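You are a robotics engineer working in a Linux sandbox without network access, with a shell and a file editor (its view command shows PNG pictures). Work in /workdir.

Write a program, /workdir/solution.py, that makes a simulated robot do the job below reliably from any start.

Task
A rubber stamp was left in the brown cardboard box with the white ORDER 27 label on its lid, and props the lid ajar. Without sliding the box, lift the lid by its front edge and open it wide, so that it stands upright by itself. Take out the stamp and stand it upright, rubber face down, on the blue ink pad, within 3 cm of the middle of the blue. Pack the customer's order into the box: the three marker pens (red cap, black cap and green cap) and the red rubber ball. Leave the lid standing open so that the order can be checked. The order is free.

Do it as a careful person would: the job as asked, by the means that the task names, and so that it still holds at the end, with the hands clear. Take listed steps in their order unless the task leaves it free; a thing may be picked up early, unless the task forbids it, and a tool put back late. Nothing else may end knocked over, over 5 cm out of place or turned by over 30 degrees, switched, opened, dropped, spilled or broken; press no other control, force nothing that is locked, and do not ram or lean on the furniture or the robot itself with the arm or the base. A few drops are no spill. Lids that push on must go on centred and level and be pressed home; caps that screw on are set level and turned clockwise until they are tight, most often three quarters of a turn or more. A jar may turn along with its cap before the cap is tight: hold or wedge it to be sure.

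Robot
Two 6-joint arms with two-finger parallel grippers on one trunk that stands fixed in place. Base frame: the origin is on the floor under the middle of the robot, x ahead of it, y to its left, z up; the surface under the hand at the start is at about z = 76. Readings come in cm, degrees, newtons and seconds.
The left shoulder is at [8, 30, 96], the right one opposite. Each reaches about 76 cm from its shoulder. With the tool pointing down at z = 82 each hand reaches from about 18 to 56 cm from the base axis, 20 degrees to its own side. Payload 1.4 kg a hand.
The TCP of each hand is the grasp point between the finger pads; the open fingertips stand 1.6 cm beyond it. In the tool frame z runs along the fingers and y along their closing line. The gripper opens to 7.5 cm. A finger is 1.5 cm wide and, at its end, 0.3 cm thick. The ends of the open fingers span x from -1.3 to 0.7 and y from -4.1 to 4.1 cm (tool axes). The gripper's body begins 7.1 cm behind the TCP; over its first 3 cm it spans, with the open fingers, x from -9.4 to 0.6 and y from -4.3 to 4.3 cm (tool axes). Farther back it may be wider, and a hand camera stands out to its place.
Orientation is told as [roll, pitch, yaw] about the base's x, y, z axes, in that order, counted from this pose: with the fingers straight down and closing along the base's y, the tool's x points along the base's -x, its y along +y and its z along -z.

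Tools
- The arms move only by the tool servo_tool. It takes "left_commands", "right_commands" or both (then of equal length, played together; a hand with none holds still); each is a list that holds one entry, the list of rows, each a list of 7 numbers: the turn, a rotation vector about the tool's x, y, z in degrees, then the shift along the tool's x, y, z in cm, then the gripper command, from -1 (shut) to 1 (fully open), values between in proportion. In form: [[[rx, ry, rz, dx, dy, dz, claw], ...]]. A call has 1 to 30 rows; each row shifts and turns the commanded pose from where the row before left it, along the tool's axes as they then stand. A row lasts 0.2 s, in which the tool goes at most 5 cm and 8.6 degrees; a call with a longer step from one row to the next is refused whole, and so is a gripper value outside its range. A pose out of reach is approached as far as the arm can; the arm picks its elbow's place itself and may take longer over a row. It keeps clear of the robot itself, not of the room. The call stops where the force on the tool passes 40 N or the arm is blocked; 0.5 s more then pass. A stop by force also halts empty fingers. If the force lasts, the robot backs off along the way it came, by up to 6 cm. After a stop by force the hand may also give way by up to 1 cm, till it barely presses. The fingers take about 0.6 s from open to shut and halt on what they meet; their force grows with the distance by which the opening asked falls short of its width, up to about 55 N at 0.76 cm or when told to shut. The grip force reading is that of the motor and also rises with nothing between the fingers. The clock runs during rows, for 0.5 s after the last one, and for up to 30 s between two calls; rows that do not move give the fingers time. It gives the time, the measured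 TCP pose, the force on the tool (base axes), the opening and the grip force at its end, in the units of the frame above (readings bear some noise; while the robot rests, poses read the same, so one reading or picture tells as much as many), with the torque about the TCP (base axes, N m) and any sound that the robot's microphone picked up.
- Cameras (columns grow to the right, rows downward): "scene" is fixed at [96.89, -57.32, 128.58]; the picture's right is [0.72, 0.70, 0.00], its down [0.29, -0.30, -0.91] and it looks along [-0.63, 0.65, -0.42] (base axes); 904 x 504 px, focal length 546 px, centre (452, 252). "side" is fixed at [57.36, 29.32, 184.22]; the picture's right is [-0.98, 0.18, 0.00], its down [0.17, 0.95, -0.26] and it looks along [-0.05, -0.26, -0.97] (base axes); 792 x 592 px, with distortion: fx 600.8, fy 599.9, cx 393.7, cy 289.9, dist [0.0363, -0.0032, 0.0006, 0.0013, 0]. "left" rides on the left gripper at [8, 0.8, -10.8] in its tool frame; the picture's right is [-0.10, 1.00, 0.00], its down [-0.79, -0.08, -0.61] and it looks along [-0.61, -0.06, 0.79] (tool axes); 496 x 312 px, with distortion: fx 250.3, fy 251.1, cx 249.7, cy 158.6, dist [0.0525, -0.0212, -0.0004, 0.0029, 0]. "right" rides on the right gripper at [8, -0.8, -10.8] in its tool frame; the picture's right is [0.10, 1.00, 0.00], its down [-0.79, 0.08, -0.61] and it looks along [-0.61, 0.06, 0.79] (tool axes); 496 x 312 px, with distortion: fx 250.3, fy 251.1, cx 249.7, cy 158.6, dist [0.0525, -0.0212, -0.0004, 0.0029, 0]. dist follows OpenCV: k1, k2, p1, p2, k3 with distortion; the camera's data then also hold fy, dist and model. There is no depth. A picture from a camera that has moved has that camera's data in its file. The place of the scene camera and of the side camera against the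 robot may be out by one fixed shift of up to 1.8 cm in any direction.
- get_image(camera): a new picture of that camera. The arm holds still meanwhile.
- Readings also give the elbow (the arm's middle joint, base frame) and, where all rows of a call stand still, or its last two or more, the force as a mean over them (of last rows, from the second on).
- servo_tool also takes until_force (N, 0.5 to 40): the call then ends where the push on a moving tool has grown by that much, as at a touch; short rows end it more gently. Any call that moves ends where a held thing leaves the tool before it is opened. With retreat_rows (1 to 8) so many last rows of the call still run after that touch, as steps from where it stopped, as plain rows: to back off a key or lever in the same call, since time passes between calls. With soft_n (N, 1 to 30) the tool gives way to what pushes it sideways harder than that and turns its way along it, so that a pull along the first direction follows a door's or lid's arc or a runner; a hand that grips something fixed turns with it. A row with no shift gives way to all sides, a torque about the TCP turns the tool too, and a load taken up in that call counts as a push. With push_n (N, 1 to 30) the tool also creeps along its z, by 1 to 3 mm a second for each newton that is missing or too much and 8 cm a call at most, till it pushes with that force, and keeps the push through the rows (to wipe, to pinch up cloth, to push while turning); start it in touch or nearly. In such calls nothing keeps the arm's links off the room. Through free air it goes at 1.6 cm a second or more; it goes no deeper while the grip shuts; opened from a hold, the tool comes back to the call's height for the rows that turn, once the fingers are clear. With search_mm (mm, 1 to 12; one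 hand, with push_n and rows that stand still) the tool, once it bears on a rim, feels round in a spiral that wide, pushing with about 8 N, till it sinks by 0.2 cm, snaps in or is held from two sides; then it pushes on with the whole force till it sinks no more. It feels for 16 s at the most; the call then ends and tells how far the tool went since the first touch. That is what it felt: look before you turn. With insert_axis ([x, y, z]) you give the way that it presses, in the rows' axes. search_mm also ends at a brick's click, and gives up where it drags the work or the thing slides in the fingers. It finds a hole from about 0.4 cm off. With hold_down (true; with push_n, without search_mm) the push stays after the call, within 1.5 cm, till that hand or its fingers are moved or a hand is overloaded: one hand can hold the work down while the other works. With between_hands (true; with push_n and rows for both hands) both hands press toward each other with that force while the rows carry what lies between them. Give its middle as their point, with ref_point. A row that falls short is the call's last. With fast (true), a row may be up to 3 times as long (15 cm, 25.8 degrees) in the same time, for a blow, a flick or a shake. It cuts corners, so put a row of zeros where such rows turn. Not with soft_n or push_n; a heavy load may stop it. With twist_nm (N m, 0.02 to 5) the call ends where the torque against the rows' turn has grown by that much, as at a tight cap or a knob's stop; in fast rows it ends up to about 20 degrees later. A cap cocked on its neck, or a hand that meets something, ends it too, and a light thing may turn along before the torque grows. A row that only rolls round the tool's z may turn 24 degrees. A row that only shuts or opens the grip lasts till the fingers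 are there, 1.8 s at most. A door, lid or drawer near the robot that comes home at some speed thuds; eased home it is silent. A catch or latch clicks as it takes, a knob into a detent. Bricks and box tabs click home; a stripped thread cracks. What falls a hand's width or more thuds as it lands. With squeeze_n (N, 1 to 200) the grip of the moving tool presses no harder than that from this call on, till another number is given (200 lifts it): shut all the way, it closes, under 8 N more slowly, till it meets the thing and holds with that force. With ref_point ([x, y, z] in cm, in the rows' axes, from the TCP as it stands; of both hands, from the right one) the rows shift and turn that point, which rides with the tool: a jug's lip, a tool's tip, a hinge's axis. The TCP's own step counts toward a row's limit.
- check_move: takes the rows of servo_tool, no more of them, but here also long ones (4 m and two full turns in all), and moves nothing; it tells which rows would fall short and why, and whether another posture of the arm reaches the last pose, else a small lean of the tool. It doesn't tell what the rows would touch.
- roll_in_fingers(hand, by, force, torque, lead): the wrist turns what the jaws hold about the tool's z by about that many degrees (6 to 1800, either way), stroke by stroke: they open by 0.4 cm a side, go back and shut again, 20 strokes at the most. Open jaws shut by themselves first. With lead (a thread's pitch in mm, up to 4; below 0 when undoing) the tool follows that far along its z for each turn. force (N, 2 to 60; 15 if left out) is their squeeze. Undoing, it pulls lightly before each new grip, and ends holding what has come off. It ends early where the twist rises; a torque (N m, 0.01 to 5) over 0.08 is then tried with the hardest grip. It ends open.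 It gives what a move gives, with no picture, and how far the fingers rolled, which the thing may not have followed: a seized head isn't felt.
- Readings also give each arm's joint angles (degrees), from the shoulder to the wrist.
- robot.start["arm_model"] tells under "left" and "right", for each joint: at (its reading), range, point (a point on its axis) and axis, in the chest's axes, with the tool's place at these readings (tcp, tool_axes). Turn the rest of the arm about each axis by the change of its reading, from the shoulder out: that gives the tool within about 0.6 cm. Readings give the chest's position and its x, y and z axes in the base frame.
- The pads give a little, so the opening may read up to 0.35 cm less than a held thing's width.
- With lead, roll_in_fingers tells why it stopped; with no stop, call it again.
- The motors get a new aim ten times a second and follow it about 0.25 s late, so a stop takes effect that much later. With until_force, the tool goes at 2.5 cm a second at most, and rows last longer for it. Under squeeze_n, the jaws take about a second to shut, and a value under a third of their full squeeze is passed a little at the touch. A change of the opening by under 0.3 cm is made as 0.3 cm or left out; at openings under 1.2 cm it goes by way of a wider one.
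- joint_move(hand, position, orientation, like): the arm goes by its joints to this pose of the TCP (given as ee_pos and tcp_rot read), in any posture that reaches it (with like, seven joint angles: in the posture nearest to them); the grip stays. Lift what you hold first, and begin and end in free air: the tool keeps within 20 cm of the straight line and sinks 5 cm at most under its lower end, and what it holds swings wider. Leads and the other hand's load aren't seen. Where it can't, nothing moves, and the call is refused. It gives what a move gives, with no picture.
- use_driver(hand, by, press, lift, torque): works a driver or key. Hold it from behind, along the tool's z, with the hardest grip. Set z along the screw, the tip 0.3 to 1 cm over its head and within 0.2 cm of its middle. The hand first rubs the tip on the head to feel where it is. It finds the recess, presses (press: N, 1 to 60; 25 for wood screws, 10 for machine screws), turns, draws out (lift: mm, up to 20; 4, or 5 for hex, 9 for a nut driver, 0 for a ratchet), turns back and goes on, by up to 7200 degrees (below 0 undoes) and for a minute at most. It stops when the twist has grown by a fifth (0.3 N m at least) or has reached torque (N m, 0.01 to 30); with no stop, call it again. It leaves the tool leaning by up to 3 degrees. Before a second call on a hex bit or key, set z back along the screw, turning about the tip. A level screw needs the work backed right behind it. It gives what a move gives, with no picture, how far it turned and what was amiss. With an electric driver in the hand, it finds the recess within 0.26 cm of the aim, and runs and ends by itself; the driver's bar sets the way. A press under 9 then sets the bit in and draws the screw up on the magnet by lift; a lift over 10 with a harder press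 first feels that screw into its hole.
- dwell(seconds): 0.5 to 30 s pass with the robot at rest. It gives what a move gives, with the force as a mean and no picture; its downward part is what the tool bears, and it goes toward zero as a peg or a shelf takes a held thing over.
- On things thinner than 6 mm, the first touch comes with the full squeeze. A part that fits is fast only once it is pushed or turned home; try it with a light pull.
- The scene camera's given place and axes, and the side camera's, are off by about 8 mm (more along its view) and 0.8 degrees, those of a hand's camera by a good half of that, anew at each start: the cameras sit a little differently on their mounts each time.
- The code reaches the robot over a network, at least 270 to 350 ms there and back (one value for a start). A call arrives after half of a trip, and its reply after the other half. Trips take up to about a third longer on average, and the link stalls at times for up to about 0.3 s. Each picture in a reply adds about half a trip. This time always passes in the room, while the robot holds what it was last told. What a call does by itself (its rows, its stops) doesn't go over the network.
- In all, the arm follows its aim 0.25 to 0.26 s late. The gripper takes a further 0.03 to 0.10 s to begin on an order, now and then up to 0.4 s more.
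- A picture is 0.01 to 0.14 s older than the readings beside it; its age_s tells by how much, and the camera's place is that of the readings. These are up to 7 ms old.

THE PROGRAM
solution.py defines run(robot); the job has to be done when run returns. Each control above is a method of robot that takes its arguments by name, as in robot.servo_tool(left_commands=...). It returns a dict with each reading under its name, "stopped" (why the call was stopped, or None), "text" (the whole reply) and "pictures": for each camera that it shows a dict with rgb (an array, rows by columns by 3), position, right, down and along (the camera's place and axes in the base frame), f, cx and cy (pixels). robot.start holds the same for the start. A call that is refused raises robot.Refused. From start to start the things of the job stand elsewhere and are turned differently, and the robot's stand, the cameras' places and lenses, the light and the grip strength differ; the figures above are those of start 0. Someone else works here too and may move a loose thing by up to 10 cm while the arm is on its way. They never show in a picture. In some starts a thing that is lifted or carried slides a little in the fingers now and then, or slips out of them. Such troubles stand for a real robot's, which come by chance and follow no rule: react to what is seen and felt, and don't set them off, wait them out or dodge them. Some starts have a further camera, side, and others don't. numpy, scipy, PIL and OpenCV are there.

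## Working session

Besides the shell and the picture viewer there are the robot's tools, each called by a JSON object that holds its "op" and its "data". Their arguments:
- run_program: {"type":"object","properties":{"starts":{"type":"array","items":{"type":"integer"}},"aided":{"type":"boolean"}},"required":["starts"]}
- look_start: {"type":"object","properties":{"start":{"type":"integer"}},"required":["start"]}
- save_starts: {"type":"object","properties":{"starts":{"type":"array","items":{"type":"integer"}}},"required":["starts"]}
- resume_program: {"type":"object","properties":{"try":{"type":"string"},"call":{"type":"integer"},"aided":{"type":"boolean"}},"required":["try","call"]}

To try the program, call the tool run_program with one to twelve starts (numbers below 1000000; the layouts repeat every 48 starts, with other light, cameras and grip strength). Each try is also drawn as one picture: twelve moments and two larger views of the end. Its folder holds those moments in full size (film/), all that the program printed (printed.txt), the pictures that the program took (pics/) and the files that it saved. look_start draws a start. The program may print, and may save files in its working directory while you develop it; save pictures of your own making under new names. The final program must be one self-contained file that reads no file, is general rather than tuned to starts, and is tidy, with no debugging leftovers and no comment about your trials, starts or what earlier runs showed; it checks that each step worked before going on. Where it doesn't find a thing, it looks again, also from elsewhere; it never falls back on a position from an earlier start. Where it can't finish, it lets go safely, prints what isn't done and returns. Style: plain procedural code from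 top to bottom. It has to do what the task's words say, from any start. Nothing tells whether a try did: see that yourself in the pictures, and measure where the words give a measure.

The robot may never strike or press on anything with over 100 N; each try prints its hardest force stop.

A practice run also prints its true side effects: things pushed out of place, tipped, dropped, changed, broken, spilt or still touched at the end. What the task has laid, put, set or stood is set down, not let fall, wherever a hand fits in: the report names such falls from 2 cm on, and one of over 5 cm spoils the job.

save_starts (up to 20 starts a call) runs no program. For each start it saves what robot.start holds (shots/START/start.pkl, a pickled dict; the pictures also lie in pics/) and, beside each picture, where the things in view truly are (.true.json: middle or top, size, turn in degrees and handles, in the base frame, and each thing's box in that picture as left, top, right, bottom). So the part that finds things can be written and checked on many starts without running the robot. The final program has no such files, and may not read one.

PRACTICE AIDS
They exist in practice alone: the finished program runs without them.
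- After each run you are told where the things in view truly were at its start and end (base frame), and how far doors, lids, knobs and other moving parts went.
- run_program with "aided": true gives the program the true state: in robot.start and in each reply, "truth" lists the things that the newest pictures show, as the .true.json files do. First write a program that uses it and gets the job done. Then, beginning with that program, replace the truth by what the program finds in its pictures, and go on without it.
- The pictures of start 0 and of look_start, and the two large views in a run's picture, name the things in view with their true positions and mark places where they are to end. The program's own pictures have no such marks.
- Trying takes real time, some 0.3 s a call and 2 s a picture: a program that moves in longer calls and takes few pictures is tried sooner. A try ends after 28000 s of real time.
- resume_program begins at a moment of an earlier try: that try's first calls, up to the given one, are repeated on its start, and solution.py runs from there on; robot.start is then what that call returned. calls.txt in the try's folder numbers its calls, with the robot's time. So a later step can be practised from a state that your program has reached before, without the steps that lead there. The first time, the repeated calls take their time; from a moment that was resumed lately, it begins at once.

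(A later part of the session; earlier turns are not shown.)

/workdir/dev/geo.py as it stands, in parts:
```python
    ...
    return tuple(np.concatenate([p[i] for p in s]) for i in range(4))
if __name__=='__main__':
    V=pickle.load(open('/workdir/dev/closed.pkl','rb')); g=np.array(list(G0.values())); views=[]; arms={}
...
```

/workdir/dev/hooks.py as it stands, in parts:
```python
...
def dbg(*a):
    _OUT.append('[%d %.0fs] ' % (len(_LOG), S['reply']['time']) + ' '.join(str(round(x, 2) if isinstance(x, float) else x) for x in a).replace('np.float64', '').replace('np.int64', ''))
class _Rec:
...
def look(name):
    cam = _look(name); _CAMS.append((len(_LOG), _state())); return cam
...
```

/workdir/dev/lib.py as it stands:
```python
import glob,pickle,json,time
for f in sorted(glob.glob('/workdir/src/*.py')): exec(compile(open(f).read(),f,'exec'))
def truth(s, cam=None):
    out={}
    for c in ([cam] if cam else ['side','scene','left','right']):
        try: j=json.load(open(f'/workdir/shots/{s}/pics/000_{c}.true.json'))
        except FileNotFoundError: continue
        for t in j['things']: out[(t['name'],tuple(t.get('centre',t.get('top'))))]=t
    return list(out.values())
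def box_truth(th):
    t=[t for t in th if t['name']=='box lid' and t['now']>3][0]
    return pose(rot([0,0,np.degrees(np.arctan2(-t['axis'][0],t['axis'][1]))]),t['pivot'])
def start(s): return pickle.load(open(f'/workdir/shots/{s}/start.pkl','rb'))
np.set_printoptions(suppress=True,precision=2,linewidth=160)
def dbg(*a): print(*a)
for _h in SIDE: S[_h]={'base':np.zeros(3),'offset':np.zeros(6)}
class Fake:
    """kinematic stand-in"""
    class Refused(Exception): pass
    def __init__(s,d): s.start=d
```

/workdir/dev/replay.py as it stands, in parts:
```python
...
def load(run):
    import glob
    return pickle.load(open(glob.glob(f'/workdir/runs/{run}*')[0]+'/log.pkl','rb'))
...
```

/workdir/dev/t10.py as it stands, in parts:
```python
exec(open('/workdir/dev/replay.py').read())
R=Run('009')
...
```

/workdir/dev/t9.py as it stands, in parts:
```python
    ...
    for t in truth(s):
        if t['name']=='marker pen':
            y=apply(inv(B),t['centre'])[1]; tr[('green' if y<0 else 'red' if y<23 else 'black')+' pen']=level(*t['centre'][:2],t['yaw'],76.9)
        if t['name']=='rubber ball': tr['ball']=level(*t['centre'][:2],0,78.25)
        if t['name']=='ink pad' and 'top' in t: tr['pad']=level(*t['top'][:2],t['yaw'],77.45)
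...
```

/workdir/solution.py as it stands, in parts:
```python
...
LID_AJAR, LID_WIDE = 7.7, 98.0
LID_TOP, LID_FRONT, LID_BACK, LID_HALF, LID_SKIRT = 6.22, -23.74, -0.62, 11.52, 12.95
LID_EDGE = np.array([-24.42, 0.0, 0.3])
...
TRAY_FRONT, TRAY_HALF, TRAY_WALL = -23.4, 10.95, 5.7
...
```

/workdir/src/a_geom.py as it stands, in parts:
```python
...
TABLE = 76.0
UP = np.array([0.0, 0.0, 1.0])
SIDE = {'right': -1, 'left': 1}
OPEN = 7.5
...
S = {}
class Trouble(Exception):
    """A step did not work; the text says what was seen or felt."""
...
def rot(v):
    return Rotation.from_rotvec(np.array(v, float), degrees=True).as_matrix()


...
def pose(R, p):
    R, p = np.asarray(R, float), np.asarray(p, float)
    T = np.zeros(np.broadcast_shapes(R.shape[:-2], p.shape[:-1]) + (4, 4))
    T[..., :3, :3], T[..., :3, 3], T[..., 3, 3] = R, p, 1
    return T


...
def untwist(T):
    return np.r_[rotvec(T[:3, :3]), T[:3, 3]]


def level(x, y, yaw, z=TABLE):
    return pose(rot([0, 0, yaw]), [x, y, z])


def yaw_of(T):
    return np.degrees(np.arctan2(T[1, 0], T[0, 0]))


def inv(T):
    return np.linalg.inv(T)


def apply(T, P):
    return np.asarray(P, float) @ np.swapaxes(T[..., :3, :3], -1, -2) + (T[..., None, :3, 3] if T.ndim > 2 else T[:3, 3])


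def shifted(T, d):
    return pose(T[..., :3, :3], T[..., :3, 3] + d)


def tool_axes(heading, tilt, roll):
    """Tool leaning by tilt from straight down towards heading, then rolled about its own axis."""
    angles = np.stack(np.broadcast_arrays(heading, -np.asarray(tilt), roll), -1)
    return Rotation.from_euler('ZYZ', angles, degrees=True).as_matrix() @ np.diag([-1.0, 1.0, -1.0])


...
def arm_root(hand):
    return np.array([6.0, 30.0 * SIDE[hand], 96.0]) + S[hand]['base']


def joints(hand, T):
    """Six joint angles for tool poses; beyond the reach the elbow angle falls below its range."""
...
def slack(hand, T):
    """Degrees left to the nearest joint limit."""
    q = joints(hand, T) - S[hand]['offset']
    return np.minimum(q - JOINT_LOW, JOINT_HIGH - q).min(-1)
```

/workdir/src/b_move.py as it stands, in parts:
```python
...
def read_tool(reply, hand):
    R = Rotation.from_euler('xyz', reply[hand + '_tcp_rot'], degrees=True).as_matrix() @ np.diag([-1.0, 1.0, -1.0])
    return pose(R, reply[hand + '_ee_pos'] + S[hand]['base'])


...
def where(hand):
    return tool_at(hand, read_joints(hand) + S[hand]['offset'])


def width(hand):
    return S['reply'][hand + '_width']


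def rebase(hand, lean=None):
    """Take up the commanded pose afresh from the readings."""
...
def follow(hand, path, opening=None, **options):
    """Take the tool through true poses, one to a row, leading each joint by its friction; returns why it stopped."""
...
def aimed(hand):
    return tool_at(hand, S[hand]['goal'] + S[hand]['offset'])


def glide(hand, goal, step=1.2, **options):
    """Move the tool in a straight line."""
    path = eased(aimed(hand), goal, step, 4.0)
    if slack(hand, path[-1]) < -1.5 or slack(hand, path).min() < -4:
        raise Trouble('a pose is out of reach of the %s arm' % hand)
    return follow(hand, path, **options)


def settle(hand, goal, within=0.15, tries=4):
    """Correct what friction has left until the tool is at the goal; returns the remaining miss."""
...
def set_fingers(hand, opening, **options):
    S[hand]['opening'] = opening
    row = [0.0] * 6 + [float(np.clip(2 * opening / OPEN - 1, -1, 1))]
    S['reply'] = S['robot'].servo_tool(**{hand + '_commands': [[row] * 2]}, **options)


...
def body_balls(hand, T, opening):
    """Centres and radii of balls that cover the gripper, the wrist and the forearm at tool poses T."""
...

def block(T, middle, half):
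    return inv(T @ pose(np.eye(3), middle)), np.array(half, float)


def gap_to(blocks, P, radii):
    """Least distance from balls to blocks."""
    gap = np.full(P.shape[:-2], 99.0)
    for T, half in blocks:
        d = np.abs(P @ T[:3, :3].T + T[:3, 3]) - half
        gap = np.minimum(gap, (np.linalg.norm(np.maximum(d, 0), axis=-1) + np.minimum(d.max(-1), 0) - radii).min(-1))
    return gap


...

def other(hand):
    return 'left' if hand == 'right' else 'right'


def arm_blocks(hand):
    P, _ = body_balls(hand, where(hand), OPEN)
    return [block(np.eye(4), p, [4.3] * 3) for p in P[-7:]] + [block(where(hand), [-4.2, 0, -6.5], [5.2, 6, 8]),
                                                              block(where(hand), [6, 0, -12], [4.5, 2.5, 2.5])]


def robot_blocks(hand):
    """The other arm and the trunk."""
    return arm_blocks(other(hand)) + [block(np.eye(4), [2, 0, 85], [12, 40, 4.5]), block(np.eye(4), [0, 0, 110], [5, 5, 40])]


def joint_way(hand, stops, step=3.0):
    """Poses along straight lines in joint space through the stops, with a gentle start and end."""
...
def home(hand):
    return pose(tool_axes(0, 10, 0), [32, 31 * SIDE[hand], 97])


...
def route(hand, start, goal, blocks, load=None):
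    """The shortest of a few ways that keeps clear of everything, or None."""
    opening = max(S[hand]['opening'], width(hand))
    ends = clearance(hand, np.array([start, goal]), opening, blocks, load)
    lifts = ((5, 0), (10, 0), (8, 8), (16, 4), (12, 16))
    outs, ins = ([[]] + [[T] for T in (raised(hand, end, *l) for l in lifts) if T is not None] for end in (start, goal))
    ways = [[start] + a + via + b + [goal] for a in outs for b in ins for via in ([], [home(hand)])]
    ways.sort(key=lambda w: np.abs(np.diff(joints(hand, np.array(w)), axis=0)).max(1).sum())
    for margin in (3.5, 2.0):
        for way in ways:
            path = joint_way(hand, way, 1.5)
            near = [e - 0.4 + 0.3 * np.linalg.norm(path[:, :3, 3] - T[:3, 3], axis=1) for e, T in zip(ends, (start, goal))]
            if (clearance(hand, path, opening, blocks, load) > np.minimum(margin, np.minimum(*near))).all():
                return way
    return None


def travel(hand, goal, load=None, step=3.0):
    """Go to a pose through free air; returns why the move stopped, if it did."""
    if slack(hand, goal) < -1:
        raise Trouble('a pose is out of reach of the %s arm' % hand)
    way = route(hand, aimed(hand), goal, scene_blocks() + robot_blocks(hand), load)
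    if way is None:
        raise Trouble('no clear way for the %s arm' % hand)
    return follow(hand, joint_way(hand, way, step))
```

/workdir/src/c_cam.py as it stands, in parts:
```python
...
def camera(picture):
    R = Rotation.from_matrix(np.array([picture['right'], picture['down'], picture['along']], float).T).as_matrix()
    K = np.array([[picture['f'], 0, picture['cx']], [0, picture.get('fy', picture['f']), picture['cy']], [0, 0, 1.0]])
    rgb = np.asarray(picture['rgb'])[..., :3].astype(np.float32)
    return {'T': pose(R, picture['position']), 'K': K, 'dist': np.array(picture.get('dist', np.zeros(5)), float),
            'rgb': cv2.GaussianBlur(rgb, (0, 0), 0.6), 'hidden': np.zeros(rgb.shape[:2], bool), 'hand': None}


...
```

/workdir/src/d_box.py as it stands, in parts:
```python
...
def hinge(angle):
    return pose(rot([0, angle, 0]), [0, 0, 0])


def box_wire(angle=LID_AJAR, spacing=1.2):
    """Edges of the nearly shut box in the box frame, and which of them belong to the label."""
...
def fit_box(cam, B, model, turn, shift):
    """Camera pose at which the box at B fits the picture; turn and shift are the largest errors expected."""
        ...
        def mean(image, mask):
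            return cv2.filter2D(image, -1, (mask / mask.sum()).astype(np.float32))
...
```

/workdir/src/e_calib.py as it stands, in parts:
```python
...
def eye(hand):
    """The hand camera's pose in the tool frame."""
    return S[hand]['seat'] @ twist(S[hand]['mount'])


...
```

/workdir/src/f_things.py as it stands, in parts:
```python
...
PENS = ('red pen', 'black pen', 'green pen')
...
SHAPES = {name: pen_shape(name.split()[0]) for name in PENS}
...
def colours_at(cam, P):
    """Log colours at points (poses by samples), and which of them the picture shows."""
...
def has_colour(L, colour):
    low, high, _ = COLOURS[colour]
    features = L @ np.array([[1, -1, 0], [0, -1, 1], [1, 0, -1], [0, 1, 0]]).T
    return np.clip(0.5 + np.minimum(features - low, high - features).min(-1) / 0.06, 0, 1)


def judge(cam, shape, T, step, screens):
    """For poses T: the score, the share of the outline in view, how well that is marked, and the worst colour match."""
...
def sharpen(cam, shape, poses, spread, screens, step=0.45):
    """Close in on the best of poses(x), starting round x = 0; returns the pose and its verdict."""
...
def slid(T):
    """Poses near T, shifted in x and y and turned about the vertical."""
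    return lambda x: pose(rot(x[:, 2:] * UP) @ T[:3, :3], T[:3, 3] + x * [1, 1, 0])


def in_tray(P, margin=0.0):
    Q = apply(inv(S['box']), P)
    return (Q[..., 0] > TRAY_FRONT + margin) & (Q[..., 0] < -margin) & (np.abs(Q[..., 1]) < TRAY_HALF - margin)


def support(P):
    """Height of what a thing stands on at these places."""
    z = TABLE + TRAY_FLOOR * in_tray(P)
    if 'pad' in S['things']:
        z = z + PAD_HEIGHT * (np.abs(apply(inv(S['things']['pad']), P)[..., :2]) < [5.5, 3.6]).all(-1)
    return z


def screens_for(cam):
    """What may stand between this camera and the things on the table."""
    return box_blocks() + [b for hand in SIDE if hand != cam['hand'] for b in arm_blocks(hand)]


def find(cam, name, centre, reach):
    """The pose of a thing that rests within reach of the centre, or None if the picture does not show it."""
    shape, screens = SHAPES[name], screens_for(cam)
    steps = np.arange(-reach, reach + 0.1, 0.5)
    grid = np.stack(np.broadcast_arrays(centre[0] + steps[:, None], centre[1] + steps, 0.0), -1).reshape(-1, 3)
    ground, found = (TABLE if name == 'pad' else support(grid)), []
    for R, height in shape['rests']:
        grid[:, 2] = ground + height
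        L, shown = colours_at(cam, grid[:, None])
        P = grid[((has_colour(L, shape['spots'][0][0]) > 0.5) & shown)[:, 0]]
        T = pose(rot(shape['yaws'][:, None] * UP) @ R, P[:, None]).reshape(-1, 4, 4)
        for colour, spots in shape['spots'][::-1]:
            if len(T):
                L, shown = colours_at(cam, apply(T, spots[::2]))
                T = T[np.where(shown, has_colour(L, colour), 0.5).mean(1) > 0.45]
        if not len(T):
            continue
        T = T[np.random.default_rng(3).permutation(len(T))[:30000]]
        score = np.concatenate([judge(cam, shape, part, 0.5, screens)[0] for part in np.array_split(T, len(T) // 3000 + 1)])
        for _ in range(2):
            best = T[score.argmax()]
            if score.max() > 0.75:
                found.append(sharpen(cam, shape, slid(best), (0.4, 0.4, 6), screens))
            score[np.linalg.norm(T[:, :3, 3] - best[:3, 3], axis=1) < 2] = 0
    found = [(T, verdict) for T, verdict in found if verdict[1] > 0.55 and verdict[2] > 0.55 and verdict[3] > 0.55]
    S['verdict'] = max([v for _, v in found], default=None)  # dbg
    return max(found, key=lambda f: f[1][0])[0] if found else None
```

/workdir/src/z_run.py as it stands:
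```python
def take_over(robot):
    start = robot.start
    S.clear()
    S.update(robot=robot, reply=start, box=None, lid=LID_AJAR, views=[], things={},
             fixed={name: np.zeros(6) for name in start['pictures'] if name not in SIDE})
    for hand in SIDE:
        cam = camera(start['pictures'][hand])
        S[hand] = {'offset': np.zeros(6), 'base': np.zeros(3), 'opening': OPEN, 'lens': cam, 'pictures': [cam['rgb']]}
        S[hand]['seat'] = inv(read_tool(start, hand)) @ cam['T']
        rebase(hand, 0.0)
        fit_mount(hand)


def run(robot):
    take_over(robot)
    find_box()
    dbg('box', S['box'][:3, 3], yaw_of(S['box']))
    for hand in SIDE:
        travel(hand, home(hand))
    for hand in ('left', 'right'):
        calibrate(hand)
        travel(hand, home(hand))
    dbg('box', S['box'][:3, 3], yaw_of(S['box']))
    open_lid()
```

```bash
cd /workdir; python3 - <<'E'
def sub(f,a,b,c=1):
    s=open(f).read(); assert a in s,(f,a); open(f,'w').write(s.replace(a,b,c))
f='src/b_move.py'
s=open(f).read()
a=s.index('def block('); b=s.index('def other(')
s=s[:a]+'''def block(T, middle, half, rounding=0.0):
    return inv(T @ pose(np.eye(3), middle)), np.array(half, float), rounding


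def gap_to(blocks, P, radii):
    """Least distance from balls to blocks."""
    gap = np.full(P.shape[:-2], 99.0)
    for T, half, rounding in blocks:
        d = np.abs(P.reshape(-1, 3) @ T[:3, :3].T + T[:3, 3]) - half
        outside = np.maximum(d, 0)
        d = np.sqrt(np.einsum('ij,ij->i', outside, outside)) + np.minimum(np.maximum(np.maximum(d[:, 0], d[:, 1]), d[:, 2]), 0)
        gap = np.minimum(gap, (d.reshape(P.shape[:-1]) - radii).min(-1) - rounding)
    return gap


def clearance(hand, T, opening, blocks, load=None, landing=False):
    """Least distance of the arm (and of a load, given as balls in the tool frame) from the blocks and the table.

    In a landing the fingers may come near the table."""
    P, radii = body_balls(hand, T, opening)
    if load is not None:
        P, radii = np.concatenate([P, apply(T, load[:, :3])], -2), np.r_[radii, load[:, 3]]
    leeway = 2.0 * landing * (radii < 0.7)
    return np.minimum(gap_to(blocks, P, radii), (P[..., 2] - radii + leeway).min(-1) - TABLE)


'''+s[b:]
a=s.index('def travel(')
s=s[:a]+'''def travel(hand, goal, step=3.0):
    """Go to a pose through free air."""
    if slack(hand, goal) < -1:
        raise Trouble('a pose is out of reach of the %s arm' % hand)
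    way = route(hand, aimed(hand), goal, scene_blocks() + robot_blocks(hand), load_of(hand))
    if way is None:
        raise Trouble('no clear way for the %s arm' % hand)
    must(follow(hand, joint_way(hand, way, step)))


def must(stopped):
    if stopped:
        raise Trouble('a move was stopped: %s' % stopped)


def park(hand):
    if np.abs(aimed(hand) - home(hand)).max() > 0.1:
        travel(hand, home(hand))
'''
s=s.replace("opening = max(S[hand]['opening'], width(hand))","opening = width(hand)")
open(f,'w').write(s)
sub('src/f_things.py',"for T, half in blocks:\n        a = apply(T, origin)","for T, half, rounding in blocks:\n        a, half = apply(T, origin), half + rounding")
s=open('src/f_things.py').read()
a=s.index('def screens_for(')
s=s[:a]+'''def screens_for(cam, name=None):
    """What may stand between this camera and the thing that is looked for."""
    screens = box_blocks() + [b for hand in SIDE if hand != cam['hand'] for b in arm_blocks(hand)]
    for hand in SIDE:
        if S[hand]['holds'] not in (None, name):
            screens += thing_blocks(S[hand]['holds'], where(hand) @ inv(S[hand]['grip']))
    return screens


def convincing(verdict, share):
    return verdict[1] > share and verdict[2] > 0.84 and verdict[3] > 0.55


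def find(cam, name, centre, reach, share=0.55):
    """The pose of a thing that rests within reach of the centre, or None if the picture does not show it."""
    shape, screens = SHAPES[name], screens_for(cam, name)
    steps = np.arange(-reach, reach + 0.1, 0.5)
    grid = np.stack(np.broadcast_arrays(centre[0] + steps[:, None], centre[1] + steps, 0.0), -1).reshape(-1, 3)
    allowed = (grid[:, 0] > 15) | (np.abs(grid[:, 1]) > 42)
    for spot in [] if cam['hand'] else S['empty'].get(name, []):
        allowed &= np.linalg.norm(grid[:, :2] - spot[:2], axis=1) > 4
    grid = grid[allowed]
    ground, found = (TABLE if name == 'pad' else support(grid)), []
    for R, height in shape['rests'] if len(grid) else ():
        grid[:, 2] = ground + height
        L, shown = colours_at(cam, grid[:, None])
        P = grid[((has_colour(L, shape['spots'][0][0]) > 0.5) & shown)[:, 0]]
        T = pose(rot(shape['yaws'][:, None] * UP) @ R, P[:, None]).reshape(-1, 4, 4)
        for colour, spots in shape['spots'][::-1]:
            if len(T):
                L, shown = colours_at(cam, apply(T, spots[::2]))
                T = T[np.where(shown, has_colour(L, colour), 0.5).mean(1) > 0.45]
        if not len(T):
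            continue
        T = T[np.random.default_rng(3).permutation(len(T))[:30000]]
        score = np.concatenate([judge(cam, shape, part, 0.5, screens)[0] for part in np.array_split(T, len(T) // 3000 + 1)])
        for _ in range(2):
            best = T[score.argmax()]
            if score.max() > 0.75:
                found.append(sharpen(cam, shape, slid(best), (0.4, 0.4, 6), screens))
            score[np.linalg.norm(T[:, :3, 3] - best[:3, 3], axis=1) < 2] = 0
    found.sort(key=lambda f: -f[1][0])
    dbg('find', name, cam['name'], *[(T[:3, 3].round(1), round(yaw_of(T)), np.array(v)) for T, v in found[:1]])
    return next((T for T, verdict in found if convincing(verdict, share)), None)
'''
s=s.replace("    S['verdict'] = max([v for _, v in found], default=None)  # dbg\n","")
open('src/f_things.py','w').write(s)
E
cat > src/g_lid.py <<'E'
# ---------------------------------------------------------------- what is in the way

def tray_blocks():
    B, up = S['box'], TRAY_WALL / 2
    return [block(B, [TRAY_FRONT, 0, up], [0.15, TRAY_HALF, up])] + [
        block(B, [TRAY_FRONT / 2, k * TRAY_HALF, up], [-TRAY_FRONT / 2, 0.15, up]) for k in (-1, 1)]


def box_blocks():
    return tray_blocks() + [block(S['box'] @ hinge(S['lid']), [-12.2, 0, 3.2], [12.2, LID_SKIRT - 0.3, 3.0])]


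def thing_blocks(name, T):
    if name == 'stamp':
        return [block(T, [0, 0, 0], [0, 0, 0], 1.55), block(T, [0, 0, -2.5], [0, 0, 1.5], 1.0), block(T, [0, 0, -5.3], [3.1, 1.6, 0.9])]
    if name == 'pad':
        return [block(T, [0, 0, -0.6], [5.5, 3.6, 0.75])]
    return [block(T, [0, 0, 0], [0, 0, 0], 2.25) if name == 'ball' else block(T, [0, 0, 0], [5.9, 0, 0], 0.95)]


def scene_blocks(*without):
    """The box, the loose things, and walls round the part of the bench that is known to be free."""
    B = S['box']
    if B is None:
        return []
    y = np.r_[apply(inv(B), S['free'] + [T[:3, 3] for T in S['things'].values()])[:, 1], -21, 21]
    blocks = [block(B, [0, y.min() - 34, 30], [33, 20, 30]), block(B, [0, y.max() + 38, 30], [22, 20, 30]), block(B, [30, 0, 6], [20, 60, 6])]
    return blocks + box_blocks() + [b for name, T in S['things'].items() if name not in without for b in thing_blocks(name, T)]


def load_of(hand):
    """What the hand holds, as balls in the tool frame."""
    if S[hand]['holds'] is None:
        return None
    balls = SHAPES[S[hand]['holds']]['balls']
    return np.c_[apply(inv(S[hand]['grip']), balls[:, :3]), balls[:, 3]]


# ---------------------------------------------------------------- opening the lid
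# The open gripper lies on its side. Its lower finger lifts the front edge, then presses the inside of the lid
# back to the stop, from where the fold springs back to about upright.

LIFTED, LID_INSIDE = 68.0, np.array([-20.3, 0.0, 6.4])


def finger_pose(B, heading, tilt, roll, point, depth):
    """Tool pose with the inner face of the lower finger at a point of the box frame, depth cm from its tip."""
    R = B[:3, :3] @ tool_axes(heading, tilt, roll)
    return pose(R, apply(B, point) - R @ [0.0, -np.sign(R[2, 1]) * OPEN / 2, 1.6 - depth])


def hook_pose(B, hook, angle, depth, drop=0.0):
    along, *axes = hook
    return finger_pose(B, *axes, apply(hinge(angle), LID_EDGE + [0, along, 0]) - drop * UP, depth)


def push_pose(B, hook, angle):
    along, *axes = hook
    return finger_pose(B, *axes, apply(hinge(angle), LID_INSIDE + [0, along, 0]), 0.0)


def hook_depth(angle):
    return np.interp(angle, [14, 25, 68], [0.65, 1.4, 2.2])


def lift_path(B, hook, first, last, step):
    angles = np.linspace(first, last, int(np.ceil((last - first) / step)) + 1)
    return np.array([hook_pose(B, hook, a, hook_depth(a)) for a in angles])


def plan_hook(angle):
    """The hand, the way of hooking and the way of pushing that open the lid widest with room to spare."""
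    B, plans, loose = S['box'], [], [b for name, T in S['things'].items() for b in thing_blocks(name, T)]
    for hand, along, roll in itertools.product(SIDE, (-7.5, -4, 0, 4, 7.5), (-90, 90)):
        hooks, pushes = [], []
        for heading, tilt in itertools.product((-20, -10, 0, 10, 20), (68, 72, 76)):
            hook = along, heading, tilt, roll
            path = np.concatenate([[hook_pose(B, hook, angle, -5, -0.5)], lift_path(B, hook, min(angle, LIFTED), LIFTED, 15)])
            room, clear = slack(hand, path).min(), clearance(hand, path[:2], OPEN, loose).min()
            if room > 2 and clear > 0.3:
                hooks.append((min(room, 10) / 4 + 2 * min(clear, 1.5) - abs(heading) / 8 - abs(tilt - 76) / 5, hook))
        for heading, tilt in itertools.product((-20, -10, 0, 10, 20), (76, 82, 88, 94)) if hooks else ():
            push, angles = (along, heading, tilt, roll), np.arange(84, LID_WIDE + 0.1)
            reached = angles[slack(hand, np.array([push_pose(B, push, a) for a in angles])) > -3]
            if len(reached):
                pushes.append((reached.max() - abs(heading) / 30 - abs(tilt - 80) / 30, push, reached.max()))
        if pushes:
            plans.append((max(hooks)[0] + max(pushes)[0] - abs(along) / 6, hand, max(hooks)[1]) + max(pushes)[1:])
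    if not plans:
        raise Trouble('the front edge of the lid is out of reach')
    return max(plans)[1:]


def lid_angle(cams, low=0, high=100):
    """The lid's angle that the pictures support best."""
    angles = np.arange(low, high, 0.5)
    T, evidence = np.array([S['box'] @ hinge(a) for a in angles]), 0
    for cam in cams:
        screens = tray_blocks() + [b for hand in SIDE if hand != cam['hand'] for b in arm_blocks(hand)]
        _, share, marked, colour = judge(cam, SHAPES['lid'], T, 0.4, screens)
        evidence = evidence + share * (marked - 0.5) + 0.3 * colour
    return angles[np.convolve(evidence, [1, 2, 1], 'same').argmax()]


def box_from_close(hand, angle):
    """The box as this hand's camera finds it from where the hand is now."""
    cam = look(hand)
    fit = fit_box(cam, S['box'], box_wire(angle, 0.4), 0.7, 1.2)
    dbg('close', fit and (fit['count'], round(fit['share'], 2), untwist(inv(cam['T']) @ fit['T'])))
    if fit is None or fit['share'] < 0.62 or fit['count'] < 50:
        raise Trouble('the box is not where it was')
    return cam['T'] @ inv(fit['T']) @ S['box']


def hook_and_lift(hand, hook, angle):
    """Get the lower finger under the front edge and raise it; returns the box frame as seen from close."""
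    B = S['box']
    travel(hand, hook_pose(B, hook, angle, -5, -0.5))
    for depth in (-1.4, hook_depth(angle)):
        if angle < 20:
            B = box_from_close(hand, angle)
        goal = hook_pose(B, hook, angle, depth, 0.6 if angle < 20 else 1.2)
        rebase(hand)
        must(glide(hand, goal, 0.5))
        settle(hand, goal, 0.18, 3)
    if angle < 14:
        must(follow(hand, lift_path(B, hook, angle - 1.5, 20, 1.0)))
        risen = lid_angle([look(hand)], 3, 26)
        dbg('risen', risen)
        if risen < 15:
            glide(hand, hook_pose(B, hook, 20, -5))
            raise Trouble('the finger has missed the edge of the lid')
        angle = 22
    must(follow(hand, lift_path(B, hook, angle - 2, LIFTED, 2.0)))
    return B


def swing_lid():
    hand, hook, push, widest = plan_hook(S['lid'])
    dbg('hook', hand, hook, push, widest)
    set_fingers(hand, OPEN)
    if S['lid'] < LIFTED:
        B = hook_and_lift(hand, hook, S['lid'])
    else:
        B = S['box']
        travel(hand, shifted(push_pose(B, push, S['lid']), -11 * B[:3, 0]))
    begin = max(S['lid'], LIFTED)
    must(glide(hand, push_pose(B, push, begin), 0.8))
    must(follow(hand, [push_pose(B, push, a) for a in np.linspace(begin, widest, int(widest - begin) // 2 + 2)]))
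    dbg('tip', apply(inv(B @ hinge(widest)) @ where(hand), [0, 3.75 * np.sign(push[3]), 1.6]))
    look('scene')  # dbg
    S['robot'].dwell(seconds=2)
    must(glide(hand, push_pose(B, push, 82), 0.6))
    must(glide(hand, shifted(aimed(hand), -12 * B[:3, 0])))
    S['lid'] = 85.0
    return hand


def check_lid(hand):
    """Measure the lid's angle with the fixed cameras and a hand camera."""
    B = S['box']
    points = np.vstack([apply(B @ hinge(a), SHAPES['lid']['outline'][::4, :3]) for a in (S['lid'], 45)])
    view(hand, apply(B, [-7, 0, 16]), points, (34, 48))
    S['lid'] = lid_angle([look(name) for name in list(S['fixed']) + [hand]])
    dbg('lid', S['lid'])


def open_lid():
    for _ in range(4):
        try:
            check_lid(swing_lid())
        except Trouble as trouble:
            print('Opening the lid again:', trouble)
            dbg('TROUBLE', trouble)
            for hand in SIDE:
                back_off(hand)
            relocate_box()
        if S['lid'] > 81:
            return
    if S['lid'] < 72:
        raise Trouble('the lid does not stay open')
E
cat > src/h_plan.py <<'E'
# ---------------------------------------------------------------- planning where to grasp and where to set down

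# The point of the tool frame that goes to the thing's middle, the openings to choose from, and the widths of a good grip.
GRIPS = {'ball': ((-0.1, 0, 0.5), (7.0, 6.0), (3.6, 4.9)), 'stamp': ((-0.1, 0, 0.3), (6.0,), (1.0, 3.4))}
GRIPS.update({name: ((-0.1, 0, 1.05), (4.4, 3.2), (1.2, 2.3)) for name in PENS})
LET_GO = 1.6


def above_ground(T, opening, ground, gap=0.25):
    """Raise tool poses just as far as the fingertips need."""
    tips = [(x, y, z) for x, z in ((0.7, 1.65), (-0.6, 1.65), (-3.4, -1.7)) for y in (-opening / 2 - 0.3, opening / 2 + 0.3)]
    rise = np.maximum(ground + gap - apply(T, tips)[..., 2].min(-1), 0)
    return shifted(T, rise[..., None] * UP), rise


def lift_height(P):
    return np.where(in_tray(P), TRAY_WALL + 2.0, 4.5)


def backed(T, distance):
    return shifted(T, -distance * T[..., :3, 2])


def posture_cost(hand, T, ends):
    """Cost of tool poses by their lean and by how near they and the ends of their ways are to the joint limits."""
    room = np.min([slack(hand, pose) for pose in [T] + ends], 0)
    lean = np.degrees(np.arccos(np.clip(-T[:, 2, 2], -1, 1))) / 30 + np.abs(T[:, 2, 1]) * 8
    return np.where(room > 2, np.maximum(14 - room, 0) / 5 + lean + np.abs(joints(hand, T)[:, 5]) / 150, np.inf)


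def crowding_cost(gap, least=0.35, wanted=1.8):
    return np.where(gap > least, 3 * np.maximum(wanted - gap, 0) ** 1.5, np.inf)


def arm_gap(hand, T, ends, opening, blocks):
    stops = [T] + [shifted(T, (end - T)[:, :3, 3] * part) for end in ends for part in (0.3, 0.65, 1)]
    return np.min([clearance(hand, stop, opening, blocks, landing=True) for stop in stops], 0)


def grasp_options(hand, name, T, count=5000):
    """Tool poses that grasp a thing at T, their openings and their costs."""
    pick, (point, openings, _) = np.random.default_rng(4), GRIPS[name]
    heading, middle = pick.uniform(0, 360, count), np.tile(T[:3, 3], (count, 1))
    shift = pick.choice([0, 0, -1.5, 1.5, -3], count) * (name in PENS)
    if name in PENS or (name == 'stamp' and T[2, 2] < 0.7):
        axis = T[:3, 0] if name in PENS else T[:3, 2]
        heading = np.degrees(np.arctan2(axis[1], axis[0])) + 180 * pick.integers(2, size=count)
        middle += shift[:, None] * axis
    lean = pick.normal(0, 9, (count, 1)).clip(-22, 22) * rot(heading[:, None] * UP)[:, :, 0]
    R = rot(lean) @ tool_axes(heading, pick.uniform(-42, 68, count), 0)
    options, blocks = [], scene_blocks(name) + robot_blocks(hand)
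    for rank, opening in enumerate(openings):
        G, rise = above_ground(pose(R, middle - R @ point), opening, support(T[:3, 3]))
        ends = [backed(G, 7), shifted(G, lift_height(T[:3, 3]) * UP)]
        cost = posture_cost(hand, G, ends) + np.where(rise < 0.55, 3 * rise, np.inf) + np.abs(shift) / 2 + rank
        ok = np.flatnonzero(np.isfinite(cost))[:500]
        if len(ok):
            cost = cost[ok] + crowding_cost(arm_gap(hand, G[ok], [end[ok] for end in ends], opening, blocks))
            options += [option for option in zip(G[ok], itertools.repeat(opening), cost) if np.isfinite(option[2])]
    return options


def relay_spots(name, pick, count):
    """Places on the open bench between the things that are known to stand on it, and their costs."""
    corners = apply(S['box'], [[x, y, 0] for x in (TRAY_FRONT, 0) for y in (-TRAY_HALF, TRAY_HALF)])
    hull = cv2.convexHull(np.vstack([corners] + S['bench'])[:, :2].astype(np.float32))
    P = np.c_[pick.uniform(25, 60, count), pick.uniform(-16, 16, count), np.zeros(count)]
    inside = np.array([cv2.pointPolygonTest(hull, tuple(p[:2]), True) for p in P])
    far = np.max([np.linalg.norm((P - arm_root(hand))[:, :2], axis=1) for hand in SIDE], 0)
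    return P, np.where((inside > 0) & ~in_tray(P, -3), np.maximum(far - 44, 0) / 4 + np.maximum(4 - inside, 0), np.inf)


def targets_for(name, goal, T, count=2500):
    """Poses in which a thing may be set down in the tray, on the pad or on the bench, and their costs."""
    pick, B = np.random.default_rng(5), S['box']
    yaw, cost = pick.uniform(0, 360, count), np.zeros(count)
    if goal == 'tray':
        Q = np.c_[pick.uniform(TRAY_FRONT + 2, -4, count), pick.uniform(-8.5, 8.5, count), np.zeros(count)]
        P, cost = apply(B, Q), -np.abs(Q[:, 1]) / 4
        if name in PENS:
            yaw = yaw_of(B) + 180 * pick.integers(2, size=count) + pick.normal(0, 25, count) * pick.integers(2, size=count)
            cost += 3 * np.abs(np.sin(np.radians(yaw - yaw_of(B))))
    elif goal == 'pad':
        turn = pick.normal(0, 30, count)
        P, cost = np.tile(S['things']['pad'][:3, 3], (count, 1)), (np.abs(turn) / 25) ** 2
        yaw = yaw_of(S['things']['pad']) + turn + 180 * pick.integers(2, size=count)
    else:
        P, cost = relay_spots(name, pick, count)
    R = rot(yaw[:, None] * UP)
    if name in PENS:
        R = R @ rot(pick.normal(0, 14, (count, 1)) * [1, 0, 0] + [np.degrees(np.arctan2(T[2, 1], T[2, 2])), 0, 0])
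    elif name == 'ball':
        R = R @ rot(pick.normal(0, 22, (count, 3))) @ T[:3, :3]
    P[:, 2] = support(P) + SHAPES[name]['rests'][0][1]
    targets, balls = pose(R, P), SHAPES[name]['balls']
    gap = gap_to(scene_blocks(name, goal), apply(targets, balls[:, :3]), balls[:, 3])
    cost = cost + {'tray': crowding_cost(gap, 0.7), 'pad': 0, 'bench': crowding_cost(gap, 1.5, 4) / 3}[goal]
    return targets[np.isfinite(cost)], cost[np.isfinite(cost)]


def placings(hand, name, goal, T, grips, costs, opening):
    """Ways to set down a thing that is now at T with one of the grips, cheapest first: cost, grip, tool pose, target."""
    targets, target_costs = targets_for(name, goal, T)
    if not len(targets) or not len(grips):
        return []
    pairs = np.random.default_rng(6).permutation(len(grips) * len(targets))[:40000]
    i, j = pairs % len(grips), pairs // len(grips)
    tool, rise = above_ground(targets[j] @ grips[i], opening, support(targets[j, :3, 3]), 0.2)
    over = shifted(tool, lift_height(tool[:, :3, 3])[:, None] * UP)
    cost = costs[i] + target_costs[j] + posture_cost(hand, tool, [over]) + np.where(rise < 1.0, 2 * rise, np.inf)
    ranked = np.argsort(cost)[:np.isfinite(cost).sum()]
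    ok = np.r_[ranked[:600], ranked[600::len(ranked) // 1000 + 1]]
    if not len(ok):
        return []
    cost = cost[ok] + crowding_cost(arm_gap(hand, tool[ok], [over[ok]], opening, scene_blocks(name) + robot_blocks(hand)), 0.5)
    return [(cost[k], i[ok[k]], tool[ok[k]], targets[j[ok[k]]]) for k in np.argsort(cost)[:40] if np.isfinite(cost[k])]


def carries(hand, name, goal, T):
    """Ways for one hand to bring a thing from T to the goal, cheapest first."""
    options = grasp_options(hand, name, T)
    if not options:
        return []
    grasps, openings, costs = (np.array(part) for part in zip(*options))
    found = placings(hand, name, goal, T, inv(T) @ grasps, costs, sum(GRIPS[name][2]) / 2 + LET_GO + 0.2)
    return [{'cost': cost, 'hand': hand, 'goal': goal, 'grasp': grasps[i], 'opening': openings[i], 'target': target}
            for cost, i, _, target in found]


def plan_move(name):
    """The cheapest way to bring a thing to its goal, if need be by setting it down for the other hand first."""
    T, goal = S['things'][name], 'pad' if name == 'stamp' else 'tray'
    plans = [plan for hand in SIDE for plan in carries(hand, name, goal, T)[:1]]
    if min([plan['cost'] for plan in plans], default=np.inf) > 9:
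        for hand in SIDE:
            for first in carries(hand, name, 'bench', T)[:40:8]:
                for second in [c for h in SIDE for c in carries(h, name, goal, first['target'])[:1]]:
                    plans.append(dict(first, cost=first['cost'] + second['cost'] + (7 if name == 'ball' else 3)))
    if not plans:
        raise Trouble('no way to bring the %s to the %s' % (name, goal))
    return min(plans, key=lambda plan: plan['cost'])
E
python3 - <<'E'
def sub(f,a,b,c=1):
    s=open(f).read(); assert a in s,(f,a); open(f,'w').write(s.replace(a,b,c))
sub('/workdir/src/z_run.py',"things={},","things={}, empty={}, bench=[],\n             free=[np.array(start[hand + '_ee_pos'], float) for hand in SIDE],")
sub('/workdir/src/z_run.py',"'opening': OPEN,","'opening': OPEN, 'holds': None,")
sub('/workdir/src/h_plan.py',"[slack(hand, pose) for pose in [T] + ends]","[slack(hand, stop) for stop in [T] + ends]")
E
cat > dev/t_plan.py <<'E'
exec(open('/workdir/dev/replay.py').read())
import sys
def setup(s):
    st=start(s); take_over(Fake(st)); B=S['box']=box_truth(truth(s)); tr=S['things']
    for t in truth(s):
        if t['name']=='marker pen':
            y=apply(inv(B),t['centre'])[1]; tr[('green' if y<0 else 'red' if y<23 else 'black')+' pen']=level(*t['centre'][:2],t['yaw'],76.9)
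        if t['name']=='rubber ball': tr['ball']=level(*t['centre'][:2],0,78.25)
        if t['name']=='ink pad' and 'top' in t: tr['pad']=level(*t['top'][:2],t['yaw'],77.45)
    S['bench']=[T[:3,3] for T in tr.values()]
    S['reply']=dict(st)
    for h in SIDE: S['reply'][h+'_ee_pos']=home(h)[:3,3]; S['reply'][h+'_tcp_rot']=[0,-10,0]
    return B
def tilt(T): return round(np.degrees(np.arccos(-T[2,2])))
if __name__=='__main__':
  for s in [int(a) for a in sys.argv[1:]]:
    B=setup(s); t0=time.time(); o=f'{s} {B[:2,3].round()} '
    o+=str(plan_hook(7.7)[1:]).replace('np.float64','')+'\n   '
    S['lid']=86; S['things']['stamp']=B@level(-12.6,0,-90,6.3)
    for name in ('stamp','ball')+PENS:
        for k in range(3):
            try: p=plan_move(name)
            except Trouble as e: o+=f'FAIL {name}; '; S['things'].pop(name); break
            S['things'][name]=p['target']; Q=inv(B)@p['target']
            o+=f"{name[:3]} {p['hand'][0]} {p['goal'][:1]} c{p['cost']:.1f} t{tilt(p['grasp'])} ({Q[0,3]:.0f},{Q[1,3]:.0f},{yaw_of(Q):.0f}); "
            if p['goal']!='bench': break
    print(o,'%.0fs'%(time.time()-t0),flush=True)
E
export OMP_NUM_THREADS=1 OPENBLAS_NUM_THREADS=1; python3 dev/t_plan.py 0 2 4 8 > /tmp/a & python3 dev/t_plan.py 14 28 36 3 > /tmp/b; wait; cat /tmp/a /tmp/b
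```

```text
0 [ 72. -10.] ((0, 0, 76, 90), (0, 10, 88, 90), (98.0))
   sta l p c6.1 t60 (-27,49,-104); bal r t c1.8 t36 (-17,2,-52); red r t c2.8 t24 (-11,-5,0); bla r t c13.9 t33 (-8,3,-142); gre r b c21.8 t35 (-26,16,41); gre r t c11.9 t31 (-15,7,0);  38s
2 [ 67. -10.] ((0, 0, 76, 90), (0, 0, 82, 90), (98.0))
   sta l p c3.6 t41 (-18,46,-7); bal l t c2.5 t15 (-12,3,-88); red r t c1.5 t11 (-15,-4,0); bla l t c12.1 t28 (-15,7,180); gre r t c11.0 t28 (-8,-1,0);  25s
4 [ 67. -15.] ((4, 0, 76, 90), (4, 0, 82, 90), (98.0))
   sta l p c5.5 t60 (-27,50,40); bal r t c1.0 t22 (-17,-6,28); red r t c1.2 t15 (-14,5,0); bla r t c3.2 t21 (-9,0,180); gre r t c7.2 t23 (-8,-6,-19);  5s
8 [77. -5.] ((-7.5, 0, 72, -90), (-7.5, 0, 94, -90), (92.0))
   sta l p c6.8 t60 (-32,53,-142); bal l t c5.2 t13 (-15,-0,98); red l t c7.6 t45 (-15,6,0); bla l b c17.6 t7 (-25,16,-158); bla r t c7.4 t35 (-12,-6,180); FAIL green pen;  15s
14 [ 77. -15.] ((-7.5, 0, 72, 90), (-7.5, 10, 94, 90), (96.0))
   sta r b c11.6 t36 (-27,14,-109); sta l p c1.8 t20 (-21,40,-14); bal l b c14.3 t12 (-27,15,-22); bal r t c2.8 t44 (-16,-3,-42); red r t c3.1 t35 (-13,5,0); bla l b c24.4 t12 (-28,17,72); bla r t c13.1 t27 (-16,1,0); gre r t c17.4 t21 (-5,-2,55);  46s
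28 [ 51. -58.] ((7.5, 0, 76, 90), (7.5, 0, 82, 90), (98.0))
   sta r p c3.5 t42 (-26,45,-116); bal r t c0.3 t2 (-18,-4,49); red r t c1.3 t11 (-13,5,0); bla r t c5.0 t19 (-10,0,174); gre r t c7.8 t25 (-9,-7,0);  4s
36 [67. -5.] ((0, 0, 76, 90), (0, 0, 82, 90), (98.0))
   sta l p c2.6 t36 (-21,47,-13); bal l t c1.9 t2 (-13,1,32); red l t c4.9 t39 (-15,-5,0); bla l t c7.7 t26 (-15,7,180); gre r b c29.1 t2 (-29,10,100); gre l t c20.3 t24 (-10,-3,180);  24s
3 [72. -5.] ((0, 0, 76, -90), (0, 0, 88, -90), (98.0))
   sta l p c3.8 t48 (-21,43,-39); bal r t c4.1 t50 (-9,5,-46); red l t c5.0 t46 (-15,-4,0); bla l t c5.6 t29 (-16,4,151); FAIL green pen;  11s
```

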